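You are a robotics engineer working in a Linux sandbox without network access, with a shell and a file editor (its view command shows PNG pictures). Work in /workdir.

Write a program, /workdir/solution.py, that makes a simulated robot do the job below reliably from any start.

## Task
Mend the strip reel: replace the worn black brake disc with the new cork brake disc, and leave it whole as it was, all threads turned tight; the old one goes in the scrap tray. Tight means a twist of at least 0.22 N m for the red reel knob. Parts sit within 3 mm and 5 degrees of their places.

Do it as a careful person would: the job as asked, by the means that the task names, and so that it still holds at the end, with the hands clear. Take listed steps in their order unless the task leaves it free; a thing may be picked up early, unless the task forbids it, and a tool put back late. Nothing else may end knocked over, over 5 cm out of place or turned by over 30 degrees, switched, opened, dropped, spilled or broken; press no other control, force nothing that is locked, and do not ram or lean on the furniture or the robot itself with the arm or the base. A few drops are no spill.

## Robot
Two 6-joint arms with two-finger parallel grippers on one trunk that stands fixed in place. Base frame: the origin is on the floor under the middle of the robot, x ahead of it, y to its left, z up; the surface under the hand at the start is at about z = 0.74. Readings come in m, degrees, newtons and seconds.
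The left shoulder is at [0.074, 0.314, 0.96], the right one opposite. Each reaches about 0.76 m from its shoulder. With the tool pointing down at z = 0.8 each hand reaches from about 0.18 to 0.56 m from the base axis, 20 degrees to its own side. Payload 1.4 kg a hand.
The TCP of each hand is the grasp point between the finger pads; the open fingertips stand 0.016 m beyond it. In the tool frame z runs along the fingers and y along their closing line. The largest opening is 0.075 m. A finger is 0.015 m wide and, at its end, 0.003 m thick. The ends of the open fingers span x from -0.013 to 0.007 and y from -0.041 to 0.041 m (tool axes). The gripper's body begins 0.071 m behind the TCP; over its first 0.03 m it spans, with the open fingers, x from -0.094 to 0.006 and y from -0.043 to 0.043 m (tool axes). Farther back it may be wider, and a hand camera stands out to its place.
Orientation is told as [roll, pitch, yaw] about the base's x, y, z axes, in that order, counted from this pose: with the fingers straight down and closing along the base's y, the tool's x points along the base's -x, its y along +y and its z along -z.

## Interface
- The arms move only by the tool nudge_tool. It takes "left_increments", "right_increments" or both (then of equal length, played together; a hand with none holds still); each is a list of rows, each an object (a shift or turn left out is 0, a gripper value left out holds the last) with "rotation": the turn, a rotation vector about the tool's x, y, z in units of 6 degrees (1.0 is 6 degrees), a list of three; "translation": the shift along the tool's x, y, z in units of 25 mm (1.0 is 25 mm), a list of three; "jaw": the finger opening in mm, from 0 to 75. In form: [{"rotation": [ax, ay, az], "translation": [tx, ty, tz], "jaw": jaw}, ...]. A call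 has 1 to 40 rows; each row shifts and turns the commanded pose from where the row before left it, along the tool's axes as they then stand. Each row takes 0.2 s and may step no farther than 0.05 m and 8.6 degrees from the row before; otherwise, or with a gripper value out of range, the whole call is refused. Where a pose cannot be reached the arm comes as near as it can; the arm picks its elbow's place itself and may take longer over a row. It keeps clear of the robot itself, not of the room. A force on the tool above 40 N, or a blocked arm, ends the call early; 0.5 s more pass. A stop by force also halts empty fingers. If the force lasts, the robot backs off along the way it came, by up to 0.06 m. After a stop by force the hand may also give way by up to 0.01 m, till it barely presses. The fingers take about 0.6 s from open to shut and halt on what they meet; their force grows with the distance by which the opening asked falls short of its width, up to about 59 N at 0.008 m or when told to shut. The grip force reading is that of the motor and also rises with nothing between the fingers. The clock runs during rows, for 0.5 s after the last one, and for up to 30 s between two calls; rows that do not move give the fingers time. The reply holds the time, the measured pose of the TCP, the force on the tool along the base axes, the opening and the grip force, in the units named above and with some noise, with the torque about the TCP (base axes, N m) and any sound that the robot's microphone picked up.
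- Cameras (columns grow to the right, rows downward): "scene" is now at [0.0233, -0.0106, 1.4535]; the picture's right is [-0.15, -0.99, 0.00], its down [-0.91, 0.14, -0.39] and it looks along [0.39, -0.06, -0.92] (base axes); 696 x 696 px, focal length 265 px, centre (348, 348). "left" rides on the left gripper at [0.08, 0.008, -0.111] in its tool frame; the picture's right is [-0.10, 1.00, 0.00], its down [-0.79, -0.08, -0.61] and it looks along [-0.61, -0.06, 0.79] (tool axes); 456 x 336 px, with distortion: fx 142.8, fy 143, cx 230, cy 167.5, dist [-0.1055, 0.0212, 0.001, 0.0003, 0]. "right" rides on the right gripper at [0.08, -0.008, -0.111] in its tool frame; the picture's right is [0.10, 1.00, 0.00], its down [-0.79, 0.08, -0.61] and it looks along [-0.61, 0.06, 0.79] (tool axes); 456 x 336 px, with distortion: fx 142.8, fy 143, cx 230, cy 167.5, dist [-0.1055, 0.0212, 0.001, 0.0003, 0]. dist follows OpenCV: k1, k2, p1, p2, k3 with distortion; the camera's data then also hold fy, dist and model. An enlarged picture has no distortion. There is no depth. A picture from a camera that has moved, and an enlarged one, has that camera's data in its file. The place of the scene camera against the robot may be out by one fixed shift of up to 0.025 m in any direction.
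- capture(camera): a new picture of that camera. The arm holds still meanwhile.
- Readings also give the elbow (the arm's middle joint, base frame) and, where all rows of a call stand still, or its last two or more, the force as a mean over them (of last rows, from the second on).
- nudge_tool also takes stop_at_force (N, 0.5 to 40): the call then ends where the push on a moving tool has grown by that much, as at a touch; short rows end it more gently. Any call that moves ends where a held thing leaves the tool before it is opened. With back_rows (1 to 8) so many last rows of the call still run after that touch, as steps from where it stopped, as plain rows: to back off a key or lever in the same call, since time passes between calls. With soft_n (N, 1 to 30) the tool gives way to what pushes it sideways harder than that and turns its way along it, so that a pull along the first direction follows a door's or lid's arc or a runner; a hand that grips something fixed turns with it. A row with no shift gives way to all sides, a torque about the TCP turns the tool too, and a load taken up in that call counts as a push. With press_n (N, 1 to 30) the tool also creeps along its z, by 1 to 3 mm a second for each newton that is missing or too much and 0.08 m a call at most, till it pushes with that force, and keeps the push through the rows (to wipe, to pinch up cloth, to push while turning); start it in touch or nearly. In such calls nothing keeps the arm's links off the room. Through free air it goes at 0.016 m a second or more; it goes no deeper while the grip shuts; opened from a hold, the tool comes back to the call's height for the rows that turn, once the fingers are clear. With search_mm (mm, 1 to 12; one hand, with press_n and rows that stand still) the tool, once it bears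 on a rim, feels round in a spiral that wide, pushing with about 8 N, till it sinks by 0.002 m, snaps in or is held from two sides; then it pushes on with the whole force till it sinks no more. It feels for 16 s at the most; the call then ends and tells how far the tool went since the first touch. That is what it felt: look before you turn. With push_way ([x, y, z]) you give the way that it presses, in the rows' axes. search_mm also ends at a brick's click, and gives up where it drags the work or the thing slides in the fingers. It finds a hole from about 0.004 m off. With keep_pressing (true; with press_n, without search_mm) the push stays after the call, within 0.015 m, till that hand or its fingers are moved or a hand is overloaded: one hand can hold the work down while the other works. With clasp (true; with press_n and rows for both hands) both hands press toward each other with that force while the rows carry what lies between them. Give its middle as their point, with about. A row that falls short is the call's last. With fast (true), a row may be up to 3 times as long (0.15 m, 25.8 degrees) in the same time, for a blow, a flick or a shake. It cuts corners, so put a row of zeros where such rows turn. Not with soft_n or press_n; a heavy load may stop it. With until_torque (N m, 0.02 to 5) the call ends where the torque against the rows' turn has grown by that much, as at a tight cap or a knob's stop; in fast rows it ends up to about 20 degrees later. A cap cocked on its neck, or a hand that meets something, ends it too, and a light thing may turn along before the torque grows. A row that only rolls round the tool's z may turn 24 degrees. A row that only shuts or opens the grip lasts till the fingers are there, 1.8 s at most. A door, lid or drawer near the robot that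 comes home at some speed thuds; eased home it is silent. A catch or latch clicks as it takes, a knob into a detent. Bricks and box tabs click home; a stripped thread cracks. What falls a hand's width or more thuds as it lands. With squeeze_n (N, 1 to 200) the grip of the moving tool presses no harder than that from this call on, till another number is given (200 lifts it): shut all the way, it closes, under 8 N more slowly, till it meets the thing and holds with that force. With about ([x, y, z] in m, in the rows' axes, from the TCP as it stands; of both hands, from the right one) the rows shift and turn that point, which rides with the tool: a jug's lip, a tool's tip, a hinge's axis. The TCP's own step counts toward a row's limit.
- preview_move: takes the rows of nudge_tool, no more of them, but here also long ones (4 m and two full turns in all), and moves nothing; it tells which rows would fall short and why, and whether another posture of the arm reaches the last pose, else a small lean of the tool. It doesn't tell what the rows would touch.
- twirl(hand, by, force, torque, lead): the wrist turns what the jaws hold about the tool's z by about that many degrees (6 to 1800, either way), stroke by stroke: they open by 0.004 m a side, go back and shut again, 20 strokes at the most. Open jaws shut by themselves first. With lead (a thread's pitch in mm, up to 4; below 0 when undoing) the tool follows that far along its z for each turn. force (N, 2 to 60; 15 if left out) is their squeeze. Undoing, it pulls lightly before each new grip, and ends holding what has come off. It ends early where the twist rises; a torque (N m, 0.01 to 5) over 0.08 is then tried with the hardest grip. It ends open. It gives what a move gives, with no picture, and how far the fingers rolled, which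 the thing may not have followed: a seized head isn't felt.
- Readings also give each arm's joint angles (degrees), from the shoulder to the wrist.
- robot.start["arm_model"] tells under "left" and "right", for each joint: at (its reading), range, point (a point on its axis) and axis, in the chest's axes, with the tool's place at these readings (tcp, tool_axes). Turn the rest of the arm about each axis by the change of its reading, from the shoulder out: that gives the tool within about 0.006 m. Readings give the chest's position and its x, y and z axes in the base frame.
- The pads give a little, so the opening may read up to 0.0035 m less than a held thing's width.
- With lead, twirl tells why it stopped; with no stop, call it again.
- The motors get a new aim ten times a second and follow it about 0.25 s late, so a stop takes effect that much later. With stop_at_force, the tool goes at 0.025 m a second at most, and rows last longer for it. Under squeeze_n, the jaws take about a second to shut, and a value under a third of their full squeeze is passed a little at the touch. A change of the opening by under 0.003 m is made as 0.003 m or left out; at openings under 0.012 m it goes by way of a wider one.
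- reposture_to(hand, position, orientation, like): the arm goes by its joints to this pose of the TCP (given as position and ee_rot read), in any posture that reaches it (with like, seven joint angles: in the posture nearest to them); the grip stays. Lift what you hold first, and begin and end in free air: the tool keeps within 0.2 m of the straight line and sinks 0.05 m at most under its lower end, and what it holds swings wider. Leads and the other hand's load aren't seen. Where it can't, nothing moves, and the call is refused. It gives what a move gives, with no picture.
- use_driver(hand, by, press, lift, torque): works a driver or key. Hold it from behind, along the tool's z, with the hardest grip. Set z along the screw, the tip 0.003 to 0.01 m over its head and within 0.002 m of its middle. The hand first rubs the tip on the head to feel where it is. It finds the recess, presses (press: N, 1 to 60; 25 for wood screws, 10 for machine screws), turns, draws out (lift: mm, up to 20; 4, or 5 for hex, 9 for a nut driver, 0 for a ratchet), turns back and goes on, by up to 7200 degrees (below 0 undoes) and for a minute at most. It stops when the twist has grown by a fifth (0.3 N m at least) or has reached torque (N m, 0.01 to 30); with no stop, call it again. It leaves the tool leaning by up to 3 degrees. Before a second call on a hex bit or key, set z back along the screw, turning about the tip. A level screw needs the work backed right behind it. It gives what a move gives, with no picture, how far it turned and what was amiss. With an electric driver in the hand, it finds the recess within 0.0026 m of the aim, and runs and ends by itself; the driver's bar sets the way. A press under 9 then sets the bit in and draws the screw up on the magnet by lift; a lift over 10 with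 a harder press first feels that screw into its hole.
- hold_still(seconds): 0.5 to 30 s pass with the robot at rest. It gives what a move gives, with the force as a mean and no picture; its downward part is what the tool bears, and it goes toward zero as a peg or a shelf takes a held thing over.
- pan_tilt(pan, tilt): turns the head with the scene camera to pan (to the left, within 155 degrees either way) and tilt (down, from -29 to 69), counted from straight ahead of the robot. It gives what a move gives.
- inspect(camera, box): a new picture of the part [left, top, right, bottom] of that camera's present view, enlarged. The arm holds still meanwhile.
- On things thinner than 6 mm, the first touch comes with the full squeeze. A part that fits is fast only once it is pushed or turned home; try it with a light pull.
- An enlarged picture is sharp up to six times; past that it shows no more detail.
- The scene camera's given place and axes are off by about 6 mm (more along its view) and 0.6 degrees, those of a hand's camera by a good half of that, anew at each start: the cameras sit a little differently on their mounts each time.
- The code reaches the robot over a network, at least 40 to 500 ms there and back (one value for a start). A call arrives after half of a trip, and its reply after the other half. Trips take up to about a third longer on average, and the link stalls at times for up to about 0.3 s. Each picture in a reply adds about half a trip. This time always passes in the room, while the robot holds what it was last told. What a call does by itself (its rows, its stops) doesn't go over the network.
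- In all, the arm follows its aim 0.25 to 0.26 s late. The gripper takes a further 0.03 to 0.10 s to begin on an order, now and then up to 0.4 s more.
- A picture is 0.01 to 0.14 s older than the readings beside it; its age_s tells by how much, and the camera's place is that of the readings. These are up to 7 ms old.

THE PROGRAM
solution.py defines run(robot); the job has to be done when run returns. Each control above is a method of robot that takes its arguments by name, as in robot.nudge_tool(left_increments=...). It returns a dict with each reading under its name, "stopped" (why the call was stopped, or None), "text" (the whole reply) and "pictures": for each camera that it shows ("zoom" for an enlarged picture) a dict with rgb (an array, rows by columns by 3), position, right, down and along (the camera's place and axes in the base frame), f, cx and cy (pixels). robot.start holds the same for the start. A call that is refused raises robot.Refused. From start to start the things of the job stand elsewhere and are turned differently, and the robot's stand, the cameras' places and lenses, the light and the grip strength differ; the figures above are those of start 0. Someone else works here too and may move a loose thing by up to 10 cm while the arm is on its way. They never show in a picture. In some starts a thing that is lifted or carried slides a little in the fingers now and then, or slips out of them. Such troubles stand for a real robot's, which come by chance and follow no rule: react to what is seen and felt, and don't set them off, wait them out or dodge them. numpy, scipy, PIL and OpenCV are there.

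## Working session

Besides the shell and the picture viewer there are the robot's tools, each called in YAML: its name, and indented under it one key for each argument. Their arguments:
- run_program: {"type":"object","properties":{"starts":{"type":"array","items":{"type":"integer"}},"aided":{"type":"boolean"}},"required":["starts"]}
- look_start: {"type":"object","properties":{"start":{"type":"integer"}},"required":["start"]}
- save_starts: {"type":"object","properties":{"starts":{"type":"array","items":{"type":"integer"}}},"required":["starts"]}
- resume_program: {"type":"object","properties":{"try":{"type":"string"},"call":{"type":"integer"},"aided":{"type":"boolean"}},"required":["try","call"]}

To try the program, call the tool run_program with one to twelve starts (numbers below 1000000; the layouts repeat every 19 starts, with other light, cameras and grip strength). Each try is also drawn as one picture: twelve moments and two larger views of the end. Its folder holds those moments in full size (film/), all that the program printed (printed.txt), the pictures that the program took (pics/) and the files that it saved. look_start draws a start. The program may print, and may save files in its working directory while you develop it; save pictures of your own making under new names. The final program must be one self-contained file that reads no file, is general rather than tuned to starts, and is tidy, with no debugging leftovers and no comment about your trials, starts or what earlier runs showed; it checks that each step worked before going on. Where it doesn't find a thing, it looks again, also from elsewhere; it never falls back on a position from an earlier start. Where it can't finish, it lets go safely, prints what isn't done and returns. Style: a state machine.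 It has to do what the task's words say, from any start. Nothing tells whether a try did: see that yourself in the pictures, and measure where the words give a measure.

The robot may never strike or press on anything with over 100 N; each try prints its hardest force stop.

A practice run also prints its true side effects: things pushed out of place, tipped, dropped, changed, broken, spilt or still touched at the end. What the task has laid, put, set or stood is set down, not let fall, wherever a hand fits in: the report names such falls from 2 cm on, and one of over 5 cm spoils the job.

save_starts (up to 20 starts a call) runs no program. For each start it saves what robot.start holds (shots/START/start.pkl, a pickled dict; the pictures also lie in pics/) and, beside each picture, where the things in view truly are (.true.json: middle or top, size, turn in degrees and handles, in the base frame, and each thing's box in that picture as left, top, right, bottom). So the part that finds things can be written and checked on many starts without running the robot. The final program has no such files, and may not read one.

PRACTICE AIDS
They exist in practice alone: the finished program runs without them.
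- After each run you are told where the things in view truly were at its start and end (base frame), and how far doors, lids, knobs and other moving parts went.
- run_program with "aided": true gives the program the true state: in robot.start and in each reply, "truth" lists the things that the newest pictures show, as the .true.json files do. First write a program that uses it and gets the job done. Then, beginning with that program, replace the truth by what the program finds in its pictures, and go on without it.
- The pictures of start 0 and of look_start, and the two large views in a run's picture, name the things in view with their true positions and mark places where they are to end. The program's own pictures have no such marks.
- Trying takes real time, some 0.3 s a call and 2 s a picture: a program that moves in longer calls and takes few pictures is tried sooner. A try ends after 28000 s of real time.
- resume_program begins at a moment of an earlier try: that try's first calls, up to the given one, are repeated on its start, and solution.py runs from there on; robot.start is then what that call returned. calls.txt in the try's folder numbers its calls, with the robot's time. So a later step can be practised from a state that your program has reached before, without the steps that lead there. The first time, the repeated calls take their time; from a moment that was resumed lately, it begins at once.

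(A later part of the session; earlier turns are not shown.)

```bash
cd /workdir/dev; sed -n 420,820p job.py
```

```text
            return eye + (point - eye) * (z + part.face / 2 - eye[2]) / (point[2] - eye[2]) - UP * part.face / 2
        things = self.things(part)
        tops = [foot(thing.pose.p[2] + thing.height) for thing in things]
        yield Pose(foot(TABLE))
        yield from (Pose(top) for top, thing in zip(tops, things) if thing.distance(top) < 0.005)
        for tilt in np.radians([11, 22, 33, 43]):
            p = foot(TABLE + part.radius * np.sin(tilt))
            for way in {tuple(thing.away(p).round(1)) for thing in things if abs(thing.distance(p)) < part.radius}:
                R = rot(np.cross(UP, unit(np.array(way))) * tilt)
                yield Pose(p + (UP - R[:, 2]) * part.face / 2, R)

    def clearance(self, tool, point, opening):
        """The least gap between the hand and anything but what lies at this point or bears it."""
        tips, body = map(tool.apply, hand_points(opening))
        if tips[:, 2].min() < TABLE - 0.002:
            return 0.0
        points = np.r_[tips, body]
        gaps = [points[:, 0] - PLATE_EDGE, self.bench.distance("tall", points) + 0.2 * (points[:, 2] - TABLE)]
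        gaps += [np.maximum(thing.distance(points), points[:, 2] - thing.pose.p[2] - thing.height)
                 for thing in self.things() if thing.distance(point) > 0 or thing.pose.p[2] > point[2] + 0.01]
        return min(np.min(gaps), body[:, 2].min() - TABLE)

    def stance(self, hand, point, grip, yaws=None, opening=WIDE, gap=0.012, axis=UP):
        """A tool pose in reach and in the clear at which a part so gripped stands at this point, along this axis."""
        if not 0.12 < apart(point, hand.base) < 0.62:
            return None
        ahead = hand.bearing(point) - heading(grip.inv().R)
        yaws = ahead + np.arange(-110, 111, 10) if yaws is None else yaws
        for yaw in sorted(yaws, key=lambda yaw: abs(wrap(yaw - ahead))):
            tool = Pose(point, swing(UP, axis) @ spin(yaw)) @ grip.inv()
            if self.suits(hand, tool, point, opening, gap):
                return tool
        return None

    def suits(self, hand, tool, point, opening, gap):
        """Whether the hand can come straight down to this pose, at what lies at this point."""
        return (min(hand.slack(tool), hand.slack(at_height(tool, CRUISE))) > 3 and self.clearance(tool, point, opening) > gap
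                and not any(apart(tool.p, pose.p) < 0.015 and between(tool.R, pose.R) < 14 for pose in hand.barred))

    def spindle_stance(self, grip, z, yaws=None):
        point = np.r_[self.spindle[:2], z]
        tool = self.stance(self.worker, point, grip, yaws) or self.stance(self.worker, point, grip, gap=0.002)
        if not tool:
            raise Trouble("the spindle is out of reach")
        return tool

    def stroke(self):
        """The least and the greatest yaw between which the working hand can turn the knob."""
        middle = heading(self.spindle_stance(self.knob.grip(0), self.knob.seat).R)
        ends = []
        for step in (-5, 5):
            yaw = middle
            while abs(yaw - middle) < 90 and self.worker.slack(upright([*self.spindle[:2], 0.872], yaw + step)) > 3:
                yaw += step
            ends.append(yaw)
        return ends

    def next_user(self, part):
        """The hand that is to bring this part to its place, and the grip that it needs for that."""
        if part is not self.worn:
            return self.worker, part.grip(0)
        for lean in LEANS:
            for hand in sorted(self.hands, key=lambda hand: hand is not self.worker):
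                if self.stance(hand, self.tray.pose.p, part.grip(lean)):
                    return hand, part.grip(lean)
        raise Trouble("the tray is out of reach")

    def taker(self, part):
        """The hand that can take this part from where it lies, and its pose for that."""
        nearest = sorted(self.hands, key=lambda hand: apart(hand.base, part.pose.p))
        choices = [self.next_user(part)] + [(hand, part.grip(lean)) for lean in LEANS for hand in nearest]
        yaws = heading(part.pose.R) + np.arange(0, 360, 90) if part.turned == 90 else None
        for gap in (0.012, 0.003):
            for hand, grip in choices:
                tool = self.stance(hand, part.pose.p, grip, yaws, part.opening, gap, part.pose.axis)
                if tool:
                    return hand, tool
        return None

    def tipper(self, part):
        """The hand that can tip this part, its pose for taking it, and the lean with which it then sets it down."""
        lies, leans = part.turned == 90, TIPPING_LEANS[part.turned]
        middle = part.pose.p + UP * (part.core if lies else 0.65 * part.height)
        yaws = heading(part.pose.R) + np.arange(0, 360, 20 if not lies else 360 if part.capped else 180)
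        hands = sorted(self.hands, key=lambda hand: hand is not self.worker)
        for gap, hand, (take, put), yaw in product((0.012, 0.003), hands, (leans, leans[::-1]), yaws):
            tool = upright(middle, yaw + 180 * (take > put), take) @ Pose(-TIPPING_PADS)
            if self.suits(hand, tool, part.pose.p, part.opening, gap):
                return hand, tool, put
        return None

    def room(self, part, points):
        """The gap that this part would leave round itself at these points."""
        taken = [Post(spot, other.radius, 0) for other, spot in self.spots.items() if other is not part and spot is not None]
        things = self.things(part) + taken + [Post(self.spindle, 0.072, 0)]
        gaps = [thing.distance(points) for thing in things] + [self.bench.distance("other", points) - 0.01]
        return np.minimum(np.min(gaps, 0) - max(part.radius, 0.03), self.bench.distance("tall", points) - 0.065)

    def is_free(self, part, spot, users):
        return self.room(part, spot) > 0.012 and all(self.stance(hand, spot, grip) for hand, grip in users)

    def free_spot(self, part, users):
        """A spot on the bare bench that suits these hands and grips: roomy, and well within their reach."""
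        points = self.bench.grid[::3, ::3].reshape(-1, 3)
        room = self.room(part, points)
        reach = np.max([apart(points, hand.base) for hand, _ in users], 0)
        shared = np.max([apart(points, hand.base) for hand in self.hands], 0)
        cost = (apart(points, self.spindle) + 3 * np.maximum(reach - 0.42, 0) + 2 * np.maximum(0.31 - points[:, 0], 0)
                - 8 * np.minimum(room, 0.035) + 1.5 * np.maximum(0.55 - shared, 0) * (part in self.wanted[1:]))
        cost[(room < 0.013) | (reach > 0.52) | (points[:, 0] < 0.22)] = np.inf
        for best in np.argsort(cost)[:150]:
            if np.isfinite(cost[best]) and self.is_free(part, points[best], users):
                return points[best]
        return None

    # Looking

    def overview(self, pan, tilt):
        """The bench as the head camera sees it, with both hands out of the way."""
        for hand in self.hands:
            hand.stow()
        self.link("pan_tilt", pan=pan, tilt=tilt)
        whole = View(self.link("capture", camera="scene")["pictures"]["scene"])
        view = self.link.zoom("scene", whole.project(np.array([(x, y, TABLE) for x in (0.14, 0.7) for y in (-0.62, 0.62)])))
        view.camera = view.camera.shifted(self.head_shift)
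        return view

    def likely_places(self, part):
        """Where to look for a lost part: round its last place, then where the head camera sees its colour."""
        places = [np.r_[part.pose.p[:2], TABLE]]
        yield places[0]
        for pan, tilt in HEAD_VIEWS[:3]:
            for patch in part.patches(self.overview(pan, tilt), places[0], 0.5, self.on_bench):
                if min(apart(patch, place) for place in places) > 0.04:
                    places.append(np.r_[patch[:2], TABLE])
                    yield places[-1]

    def hands_over(self, point):
        """Bring a hand over this point, then over points round it, wherever one gets there."""
        for hand in sorted(self.hands, key=lambda hand: hand is not self.worker):
            for spot in (point, *ring(point, 0.09, 3)):
                tool = self.stance(hand, np.r_[spot[:2], CRUISE], self.cork.grip(0))
                if tool:
                    self.use(hand).travel(tool, jaw=WIDE)
                    yield hand

    def use(self, hand):
        """Make way for this hand; before its first step, place its camera against its fingertips."""
        for other in self.hands:
            if other is not hand:
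                other.stow()
        tried = []
        while not hand.ready and len(tried) < 3:
            patch = Post(self.spindle, 0.075, 0)
            self.unknown += tried
            spot = self.free_spot(patch, [(hand, self.cork.grip(0))])
            self.unknown = [thing for thing in self.unknown if thing not in tried]
            if spot is None:
                break
            tried.append(Post(spot, 0.0, 0.0))
            tool = self.stance(hand, spot, self.cork.grip(0))
            tool = tool.shifted(0.04 * tool.R[:, 0])
            hand.travel(at_height(tool, CRUISE + 0.02), jaw=WIDE)
            hand.go(at_height(tool, TABLE + 0.1), rest=1)
            hand.ready = hand.find_fingertips()
        hand.ready = True
        return hand

    def sight_spindle(self, span=0.008, doubt=0.8):
        """Where the spindle stands, told by the reel's flange or by the base; the working hand learns from it."""
        hand = self.worker
        shape, z = (flange_shape(), self.reel.seat) if self.reel in self.stack else (base_shape(), TABLE)
        for part in self.stack:
            shape.solid(part.core / MM, (part.seat - z) / MM, (part.seat + part.height - z) / MM)
        foot = np.r_[self.spindle[:2], z]
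        view = hand.look(ring(foot, 0.075 + span))
        if hand.held:
            spokes = hand.held is self.keeper
            view.cover(hand.held.hull(view.tool @ hand.grip, hand.held.core - hand.held.radius if spokes else 0.002))
        seen, matched = refine(view, shape, search(view, shape, Pose(foot), span, span / 2))
        if matched < 0.55 or len(shape.outline(view, seen)[0]) < 50:
            return None
        return hand.learn(view, seen, foot, (doubt, doubt, 0.5, 0.25)).p

    def sight(self, hand, part):
        """Find a part with the hand's camera, near where it was last seen."""
        trained = len(hand.sightings) > 1
        options = dict(depth=0.004, tilt=2.0) if trained else dict(depth=0.02, tilt=5.0)
        flat = part.place == "bench" or min(thing.distance(part.pose.p) for thing in self.things(part)) > part.radius + 0.005
        for attempt in range(3):
            if attempt == 2:
                hand.travel()
            rough = part.pose if attempt == 0 else part.find(
                hand.look(ring(part.pose.p, 0.12 + part.radius)), part.pose, 0.13, self.vacant(part), **options)
            if rough and flat and (trained or attempt == 0):
                rough = standing(rough, TABLE)
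            view = rough and hand.look(part.hull(rough, 0.012 + options["depth"]))
            seen = rough and part.fit_resting(view, [rough], 0.012, **options)
            if seen:
                break
        else:
            part.place = "lost"
            raise Trouble(f"the {part.name} is not where it was")
        if part.turned:
            part.place = "astray"
        elif flat and part.shows_tilt:
            blur = (np.linalg.norm(view.camera.p - seen.p) / 0.15) ** 2
            doubt = blur * np.array((1.0, 1.5) if part is self.spring else (0.4, 0.3))
            seen = hand.learn(view, seen, standing(seen, TABLE).p, (100, 100, *doubt))
        part.pose = standing(seen, TABLE) if flat else seen

    def shows_on_spindle(self, part, z, first_yaw):
        """Whether a part stands on the spindle at this height, as seen from above at this yaw or from other sides."""
        hand = self.use(self.worker)
        seat = standing(Pose(self.spindle, part.pose.R), z)
        for yaw in (first_yaw, *np.linspace(*self.stroke(), 3)):
            hand.travel(upright([*self.spindle[:2], CRUISE], yaw), jaw=part.opening)
            self.sight_spindle()
            seen = part.fit(hand.look(part.hull(seat, 0.012)), seat, 0.005)
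            if seen and np.linalg.norm(seen.p - seat.p) < 0.005:
                part.pose = standing(Pose(self.spindle, seen.R), z)
                return True
        return False

    def sight_seated(self, part, yaw):
        if not self.shows_on_spindle(part, part.pose.p[2], yaw):
            self.stack.remove(part)
            part.place = "lost"
            raise Trouble(f"the {part.name} does not show on its seat")

    def sight_tray(self, hand, point):
        """Find the tray with the hand's camera; tells how far inside its rim this point lies."""
        tray = self.tray
        for again in (False, True):
            if again:
                hand.travel()
            view = hand.look(ring(tray.pose.p, 0.18))
            if hand.held:
                view.cover(hand.held.hull(view.tool @ hand.grip, 0.002))
            seen = tray.find(view, tray.pose, 0.12, self.vacant(tray))
            if seen:
                tray.pose = seen
                return -tray.distance(point)
        tray.place = "lost"
        raise Trouble("the tray is not where it was")

    def sight_grip(self, hand):
        """Feel that the part is still held, and see how it sits in the fingers."""
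        part = hand.held
        if not self.holds(hand, part):
            raise Trouble(f"the {part.name} has left the fingers")
        if part.turned:
            return
        for span, tilt in ((0.008, 3.0), (0.016, 8.0)):
            view = hand.look(part.hull(hand.pose @ hand.grip, span + 0.004))
            seen = part.fit(view, view.tool @ hand.grip, span, depth=span / 2, tilt=tilt)
            if seen:
                hand.grip = view.tool.inv() @ seen
                return

    # Moves

    def holder(self):
        return next(hand for hand in self.hands if hand.held)

    def holds(self, hand, part):
        widths = (2 * part.core, part.height) if part.turned == 90 else (2 * part.core,)
        return any(abs(hand.width - width / MM + 1) < 4 for width in widths)

    def reach_for(self, hand, part, tool):
        """Bring the open fingers round a part, looking all the way; tells whether it stayed as it was."""
        planned, turned = part.pose, part.turned
        tool = tool.shifted(-planned.p)
        self.use(hand).travel(at_height(tool.shifted(planned.p + 0.04 * planned.axis), CRUISE), jaw=part.opening)
        for rise, leeway in ((0.04, 0.015), (0.0, 0.008), (None, 0.003)):
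            expected = part.pose
            self.sight(hand, part)
            spun = abs(wrap(heading(part.pose.R) - heading(planned.R), 360 if part.capped else 180))
            if (apart(part.pose.p, expected.p) > leeway or angle(part.pose.axis, planned.axis) > 8
                    or part.turned != turned or (turned == 90 and spun > 7)):
                return False
            goal = Pose(part.pose.p, swing(planned.axis, part.pose.axis)) @ tool
            if rise:
                hand.go(goal.shifted(rise * part.pose.axis), rest=1)
            elif rise == 0:
                self.descend(hand, goal, part.pose.axis)
        hand.settle(goal)
        return True

    def descend(self, hand, tool, axis=UP):
        """Bring the open fingers down round a part, along its axis."""
        rise = CRUISE - 0.01 - tool.p[2] if hand.pose.p[2] > CRUISE - 0.02 else 0.03
        hand.settle(tool.shifted(rise * axis))
        if hand.lower(tool, 6, step=0.005) and (hand.pose.p - tool.p) @ axis > 0.003:
            hand.barred.append(tool)
            raise Trouble("the fingers met something on their way down")
        hand.settle(tool)

    def grasp(self, hand, part, force=30):
        hand.set_jaw(0, squeeze_n=force)
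        hand.tries = 0
        if not self.holds(hand, part):
            raise Trouble(f"the fingers have not got the {part.name}")

    def carry(self, hand, part, grip):
        """Lift a gripped part straight up, and check how it is held."""
        hand.held, hand.grip, part.place = part, grip, "hand"
        if part in self.stack:
            self.stack.remove(part)
            self.askew = False
            for other in self.parts:
                other.place = "lost" if other.place == "hidden" else other.place
        hand.go(at_height(hand.goal, CRUISE), step=0.008, rest=1)
        self.sight_grip(hand)

    def touch_down(self, hand, place):
        """Lower the held part till it touches; tells how far above this place it did."""
        hand.aim = hand.reading()
        hand.go(at_height(hand.goal, min(hand.goal.p[2], (place @ hand.grip.inv()).p[2] + 0.035)), rest=1)
        self.sight_grip(hand)
        tool = standing(place, place.p[2]) @ hand.grip.inv()
        hand.settle(tool.shifted(0.03 * UP), within=0.002)
        if not hand.lower(tool.shifted(-0.012 * UP), 4) or not self.holds(hand, hand.held):
            raise Trouble(f"the {hand.held.name} did not touch down")
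        return hand.pose.p[2] - tool.p[2]

    def release(self, hand, place, z):
        """Let go of the held part where it stands, and draw the fingers up."""
        part = hand.held
        part.pose, part.place = standing(hand.pose @ hand.grip, z), place
        hand.set_jaw(2 * part.core / MM + 10 if place == "tray" else part.opening)
        hand.held = None
        if place == "spindle":
            self.stack.append(part)
        hand.go(at_height(hand.goal, min(hand.goal.p[2] + 0.045, CRUISE)), step=0.01, rest=1)

    def align(self, tool):
        """Hold the part upright just over the spindle's tip; tells its pose there."""
        hand = self.worker
        hand.tries += 1
        hand.travel(Pose([*tool.p[:2], CRUISE], tool.R))
        self.sight_grip(hand)
        seen = self.sight_spindle()
        centre = self.spindle if seen is None else seen
        place = standing(Pose(centre, (tool @ hand.grip).R), SPINDLE_TIP + 0.006)
        hand.settle(place @ hand.grip.inv(), within=0.0007)
        return place

    def at_knob(self, yaw):
        return Pose(self.knob.pose.p, spin(yaw)) @ self.knob.grip(0).inv()

    def knob_yaw(self):
        """The working hand's yaw, counted on from its arm's bearing."""
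        bearing = self.worker.bearing(self.spindle)
        return bearing + wrap(heading(self.worker.goal.R) - bearing)

    def approach_knob(self):
        """Bring the fingers round the knob on the spindle, unless they hold it; tells the yaws of a stroke."""
        hand, knob = self.use(self.worker), self.knob
        tool = self.spindle_stance(knob.grip(0), knob.pose.p[2])
        if np.linalg.norm(hand.pose.p - tool.p) > 0.008 or not self.holds(hand, knob):
            self.sight_seated(knob, heading(tool.R))
            hand.travel(at_height(tool, CRUISE))
            self.descend(hand, tool)
        return self.stroke()

    def grip_knob(self, yaw, force=25):
        """Open the fingers, roll them round the knob to this yaw, and grip it."""
        hand = self.worker
        hand.set_jaw(self.knob.opening)
        hand.aim = hand.reading()
        hand.go(*[self.at_knob(a) for a in np.linspace(self.knob_yaw(), yaw, 4)], turn=8.4, rest=1)
        hand.settle(self.at_knob(yaw))
        self.grasp(hand, self.knob, force)

    def turn_knob(self, yaw, **options):
        """Turn the gripped knob to this yaw of the hand, following its thread; tells why it was stopped, if it was."""
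        hand, knob = self.worker, self.knob
        start, tool = self.knob_yaw(), hand.goal.shifted(-knob.pose.p)
        goals = [Pose(knob.pose.p + UP * PITCH * turn / 360, spin(turn)) @ tool for turn in np.linspace(0, yaw - start, 4)[1:]]
        stopped = hand.move(*goals, turn=8.0, rest=1, **options)
        self.turns += (self.knob_yaw() - start) / 360
        knob.pose = Pose([*self.spindle[:2], np.clip(knob.seat + PITCH * self.turns, knob.seat, SPINDLE_TIP)])
        return stopped

    def knob_is_loose(self):
        """Pull lightly at the gripped knob; if it stays, ease off again."""
        hand = self.worker
        z = hand.pose.p[2]
        start = at_height(hand.goal, max(hand.goal.p[2], z))
        for pull, least in ((0.004, 0.002), (0.008, 0.005)):
            hand.go(start.shifted(pull * UP), rest=1)
            if hand.pose.p[2] - z < least:
                hand.go(start)
                return False
        return True


def run(robot):
    Job(robot).run()
```

```bash
cd /workdir/dev; cat shapes.py
```

```text
from core import *
#---

MATCHED = 0.55


def disc_shape(top, foot, face):
    return (Shape().rim(top, 27, 10.4, -1).rim(foot, 27, 0.8, 1).rim(face, 27, 10.7, 1)
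            .rim(face, 6.75, 9.8, hole=True))


def flange_shape():
    return Shape().rim("warm", 70, 2.3, -1).rim("warm", 70, 0.4, 1)


def reel_shape():
    return flange_shape().rim("dark", 15, 23.2, -1).solid(15, 0, 24.5)


def base_shape():
    return Shape().rim("warm", 55, 9, -1).rim("light", 55, 9.5, 1).solid(27, 9, 47)


def keeper_shape():
    shape = Shape().rim("black", 23, 22.8, -1).rim("black", 23, 3.2, 1).solid(23, 0, 22.8)
    for k in range(6):
        turn = spin(60 * k)
        for a, b, out in (((27, 6.6), (67, 6.6), (0, 1)), ((27, -6.6), (67, -6.6), (0, -1)), ((68, -5), (68, 5), (1, 0))):
            shape.bar("black", turn @ (*a, 0), turn @ (*b, 0), turn @ (*out, 0), 3.2)
    return shape


def spring_shape():
    return Shape().drum("yellow", 11.5, 0.4, 19.6).rim("light", 11.5, 19.6, 1).rim("light", 6.8, 19.6, hole=True)


def knob_shape():
    return Shape(rough=0.9).rim("warm", 17.7, 19.5, -1).rim("warm", 18.2, 0.5, 1).wall("warm", 18.1, 0, 20).solid(17, 0, 19.5)


def lying_shape(r, half, rough=0.0):
    return Shape(rough).wall("warm", r, -half, half).end("warm", r, -half).end("warm", r, half).laid(r)


def share(mask, shown, kernel, least):
    """Round each cell, the share of the kernel's cells in sight that the mask holds."""
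    kernel = kernel.astype(np.float32) / kernel.sum()
    found, total = (cv2.filter2D(m.astype(np.float32), -1, kernel, borderType=cv2.BORDER_CONSTANT)
                    for m in (mask & shown, shown))
    return found / np.maximum(total, least)


def square(half, cell):
    steps = np.arange(-int(half / cell), int(half / cell) + 1) * cell
    return np.stack(np.meshgrid(steps, steps, [0.0], indexing="ij"), -1)[:, :, 0]


class Post:
    """An upright cylinder that the hands keep clear of."""

    def __init__(self, foot, radius, height):
        self.pose, self.radius, self.height = Pose(foot), radius, height

    def distance(self, points):
        return apart(points, self.pose.p) - self.radius

    def away(self, point):
        """The way that a part tilts which leans on it at this point."""
        return unit((point - self.pose.p) * [1, 1, 0])


class Part:
    """A part of the reel: its looks and measures (given in mm), and where it is now.

    It is gripped round its core, with the fingertips clear above its foot; seat is the height of that foot over
    the bench when the part is on the spindle. A fall may leave it turned by 90 or 180 degrees: then its pose is
    that of the spot under its middle, and if it lies on its side, the x of that pose runs from foot to top.
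    """

    def __init__(self, name, shapes, paint, radius, core, height, seat, clear, brim=0, symmetry=0, shows_tilt=True,
                 lying=None, capped=False):
        self.name, self.shapes, self.paint, self.symmetry, self.shows_tilt = name, shapes, paint, symmetry, shows_tilt
        self.radius, self.core, self.height, self.clear, self.brim = np.array([radius, core, height, clear, brim]) * MM
        self.seat = TABLE + seat * MM
        self.blob, self.face = (self.radius, self.brim) if paint == "brass" else (self.core, self.height)
        self.opening = min(WIDE, 2 * core + 18)
        self.lying, self.capped, self.turned = lying, capped, 0
        self.pose = self.place = self.yaw = None

    def hull(self, pose, margin=0.0):
        return pose.apply(np.r_[ring(0 * UP, self.radius + margin), ring(UP * self.height, self.core + margin)])

    def tiers(self):
        """Upright cylinders that hold it as it lies."""
        rise = self.radius * np.hypot(*self.pose.axis[:2])
        core = Post(self.pose.p, self.core, rise + (2 * self.core if self.turned == 90 else self.height))
        return [core, Post(self.pose.p, self.radius, rise + self.brim)] if self.brim else [core]

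    def grip(self, lean):
        """Its pose in a tool that takes it with this lean."""
        R = upright(0 * UP, 0, lean).R
        lowest = (np.array([TIP, HEEL]) @ R.T)[:, 2].min()
        pads = R @ (np.clip(0.3 * lean, -6, 2), 0, 10)
        return Pose([-pads[0] * MM, 0, self.clear - lowest * MM], R).inv()

    def match(self, view, shape, guess, span, depth, tilt):
        """The pose within span of the guess at which this shape fits best, and the share of its edges that show."""
        if shape is self.lying:
            turns, tilt, patch = np.arange(-90, 90, 15), 0, ring(UP * 1.7 * self.core, 0.3 * self.core, 40)
        else:
            turns = np.arange(0, self.symmetry, 5) - self.symmetry / 2 if self.symmetry else (0,)
            tilt, patch = tilt * self.shows_tilt, ring(UP * self.face, 0.8 * self.blob, 40)
        pose = search(view, shape, guess, span, depth, turns)
        loose = (20, 20, 2 * depth / MM, tilt, tilt, 5 if len(turns) > 1 else 0)
        pose, matched = refine(view, shape, pose, loose, Pose(guess.p, pose.R))
        uv = view.project(pose.apply(patch))
        colours = sample(view.rgb, uv[:, None])[view.shows(uv), 0]
        return pose, matched if len(colours) >= 8 and painted(colours, self.paint).mean() > 0.35 else 0.0

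    def fit(self, view, guess, span, depth=0.004, tilt=3.0):
        """Its pose in this picture, if it stands within span of the guess."""
        for shape in self.shapes:
            pose, matched = self.match(view, shape, guess, span, depth, tilt)
            if matched > MATCHED:
                return pose
        return None

    def fit_resting(self, view, guesses, span, depth=0.004, tilt=3.0):
        """Its pose near the best of these guesses, be it standing or turned over."""
        best, found, lies = MATCHED, None, False
        for guess in guesses:
            steep = angle(guess.axis, UP)
            for shape in self.shapes + [self.lying] * bool(self.lying and steep < 5):
                pose, matched = self.match(view, shape, guess, span, depth, tilt)
                matched -= 0.001 * steep + 0.05 * (shape is not self.shapes[0])
                if matched > best and abs(pose.p[2] - guess.p[2]) < 0.008 + 1.5 * depth:
                    best, found, lies = matched, pose, shape is self.lying
        if found is None:
            return None
        self.turned = 90 if lies else 180 * self.shows_hole(view, found @ Pose(UP * self.height))
        towards = unit(found.inv().apply(view.camera.p))[0]
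        if lies and self.capped and abs(towards) > 0.2:
            end = found @ Pose([np.sign(towards) * self.height / 2, 0, self.core], rot([0, np.pi / 2, 0]))
            if self.shows_hole(view, end) == (towards > 0):
                return Pose(found.p, found.R @ spin(180))
        return found

    def shows_hole(self, view, face):
        """Whether the face at this pose is the open one of a capped part."""
        middle, around = (np.median(sample(view.map("warm"), view.project(face.apply(ring(0, r)))[:, None]))
                          for r in (0.002, 0.01))
        return self.capped and middle > around + 0.15

    def patches(self, view, centre, span, allowed):
        """The middles of the best few patches of its colour and size within span of this point."""
        cell = max(self.blob / 7, 0.002)
        grid, rgb, shown = view.from_above(centre, span + self.radius, centre[2] + self.face / 2, cell)
        far = np.linalg.norm(square(self.radius + 0.018, cell), axis=2)
        around = (far > self.radius + 0.006) & (far < self.radius + 0.018)
        coloured = painted(rgb, self.paint)
        score = share(coloured, shown, far < self.blob, 0.7) - share(coloured, shown, around, 0.5)
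        score *= (score > 0.25) * allowed(grid) * (1 + 2 * share(painted(rgb, "bench"), shown, around, 0.5))
        for _ in range(4):
            best = np.unravel_index(score.argmax(), score.shape)
            if score[best] <= 0:
                return
            yield grid[best]
            score[apart(grid, grid[best]) < self.blob + 0.01] = 0

    def find(self, view, guess, span, allowed, **options):
        """Its pose, if it rests within span of the guess and at that height."""
        for patch in self.patches(view, guess.p, span, allowed):
            pose = self.fit_resting(view, [Pose([*patch[:2], guess.p[2]], guess.R)], 0.015, **options)
            if pose:
                return pose
        return None


class Tray:
    name, height, floor, radius = "scrap tray", 0.025, TABLE + 0.004, 0.082
    HALF = np.array([0.065, 0.05])

    def __init__(self):
        self.pose, self.place = None, "bench"

    def hull(self, pose, margin=0.0):
        x, y = self.HALF + margin
        return pose.apply([(i, j, z) for i in (-x, x) for j in (-y, y) for z in (0, self.height)])

    def distance(self, points, pose=None):
        """How far these points lie outside its rim; negative inside."""
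        over = abs((pose or self.pose).inv().apply(points)[..., :2]) - self.HALF
        return np.linalg.norm(np.maximum(over, 0), axis=-1) + np.minimum(over.max(-1), 0)

    def away(self, point):
        """The way that a part tilts which leans on its rim at this point."""
        return unit(np.array([abs(self.distance(point + step)) - abs(self.distance(point - step))
                              for step in np.eye(3) * MM]) + 1e-9)

    def find(self, view, guess, span, allowed, **_):
        """Its pose, as that of a steel-grey oblong with the bench all round it."""
        cell = 0.002 if span < 0.15 else 0.004
        grid, rgb, shown = view.from_above(guess.p, span + self.radius, TABLE + self.height, cell)
        grey, bench = painted(rgb, "grey"), painted(rgb, "bench")
        usable = allowed(grid) & (apart(grid, guess.p) < span)
        best = (0.6, None)
        for yaw in range(0, 180, 4):
            out = self.distance(square(0.1, cell), Pose(0 * UP, spin(yaw)))
            score = (share(~bench, shown, (out < 0) & (out > -0.012), 0.5) - share(grey, shown, (out > 0) & (out < 0.012), 0.4))
            score *= usable & (share(grey, shown, out < 0, 0.4) > 0.6) & (share(bench, shown, (out > 0.005) & (out < 0.03), 0.4) > 0.5)
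            if score.max() > best[0]:
                best = (score.max(), Pose([*grid.reshape(-1, 3)[score.argmax(), :2], TABLE], spin(yaw)))
        return best[1]


class Bench:
    """What the head camera tells of the bench around the things of the job."""

    CELL = 0.005

    def __init__(self, view, hulls):
        self.grid, rgb, shown = view.from_above(np.array([0.4, 0.0]), 0.8, TABLE, self.CELL)
        for hull in hulls:
            view.cover(hull)
        behind = shown & ~view.shows(view.project(self.grid), 1)
        other = cv2.medianBlur((~(painted(rgb, "bench") & shown | behind)).astype(np.uint8), 3)
        tall = cv2.medianBlur((other & ~painted(rgb, "floor") & shown & (self.grid[..., 0] > 0.27)).astype(np.uint8), 7)
        self.maps = {name: cv2.distanceTransform(1 - mask, cv2.DIST_L2, 5) * self.CELL
                     for name, mask in (("other", other), ("tall", tall))}

    def distance(self, kind, points):
        """How far these points lie from what is not bench ("other"), or from what may stand on it ("tall")."""
        cells = np.rint((points - self.grid[0, 0])[..., :2] / self.CELL).astype(int).clip(0, len(self.grid) - 1)
        return self.maps[kind][cells[..., 0], cells[..., 1]]
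```

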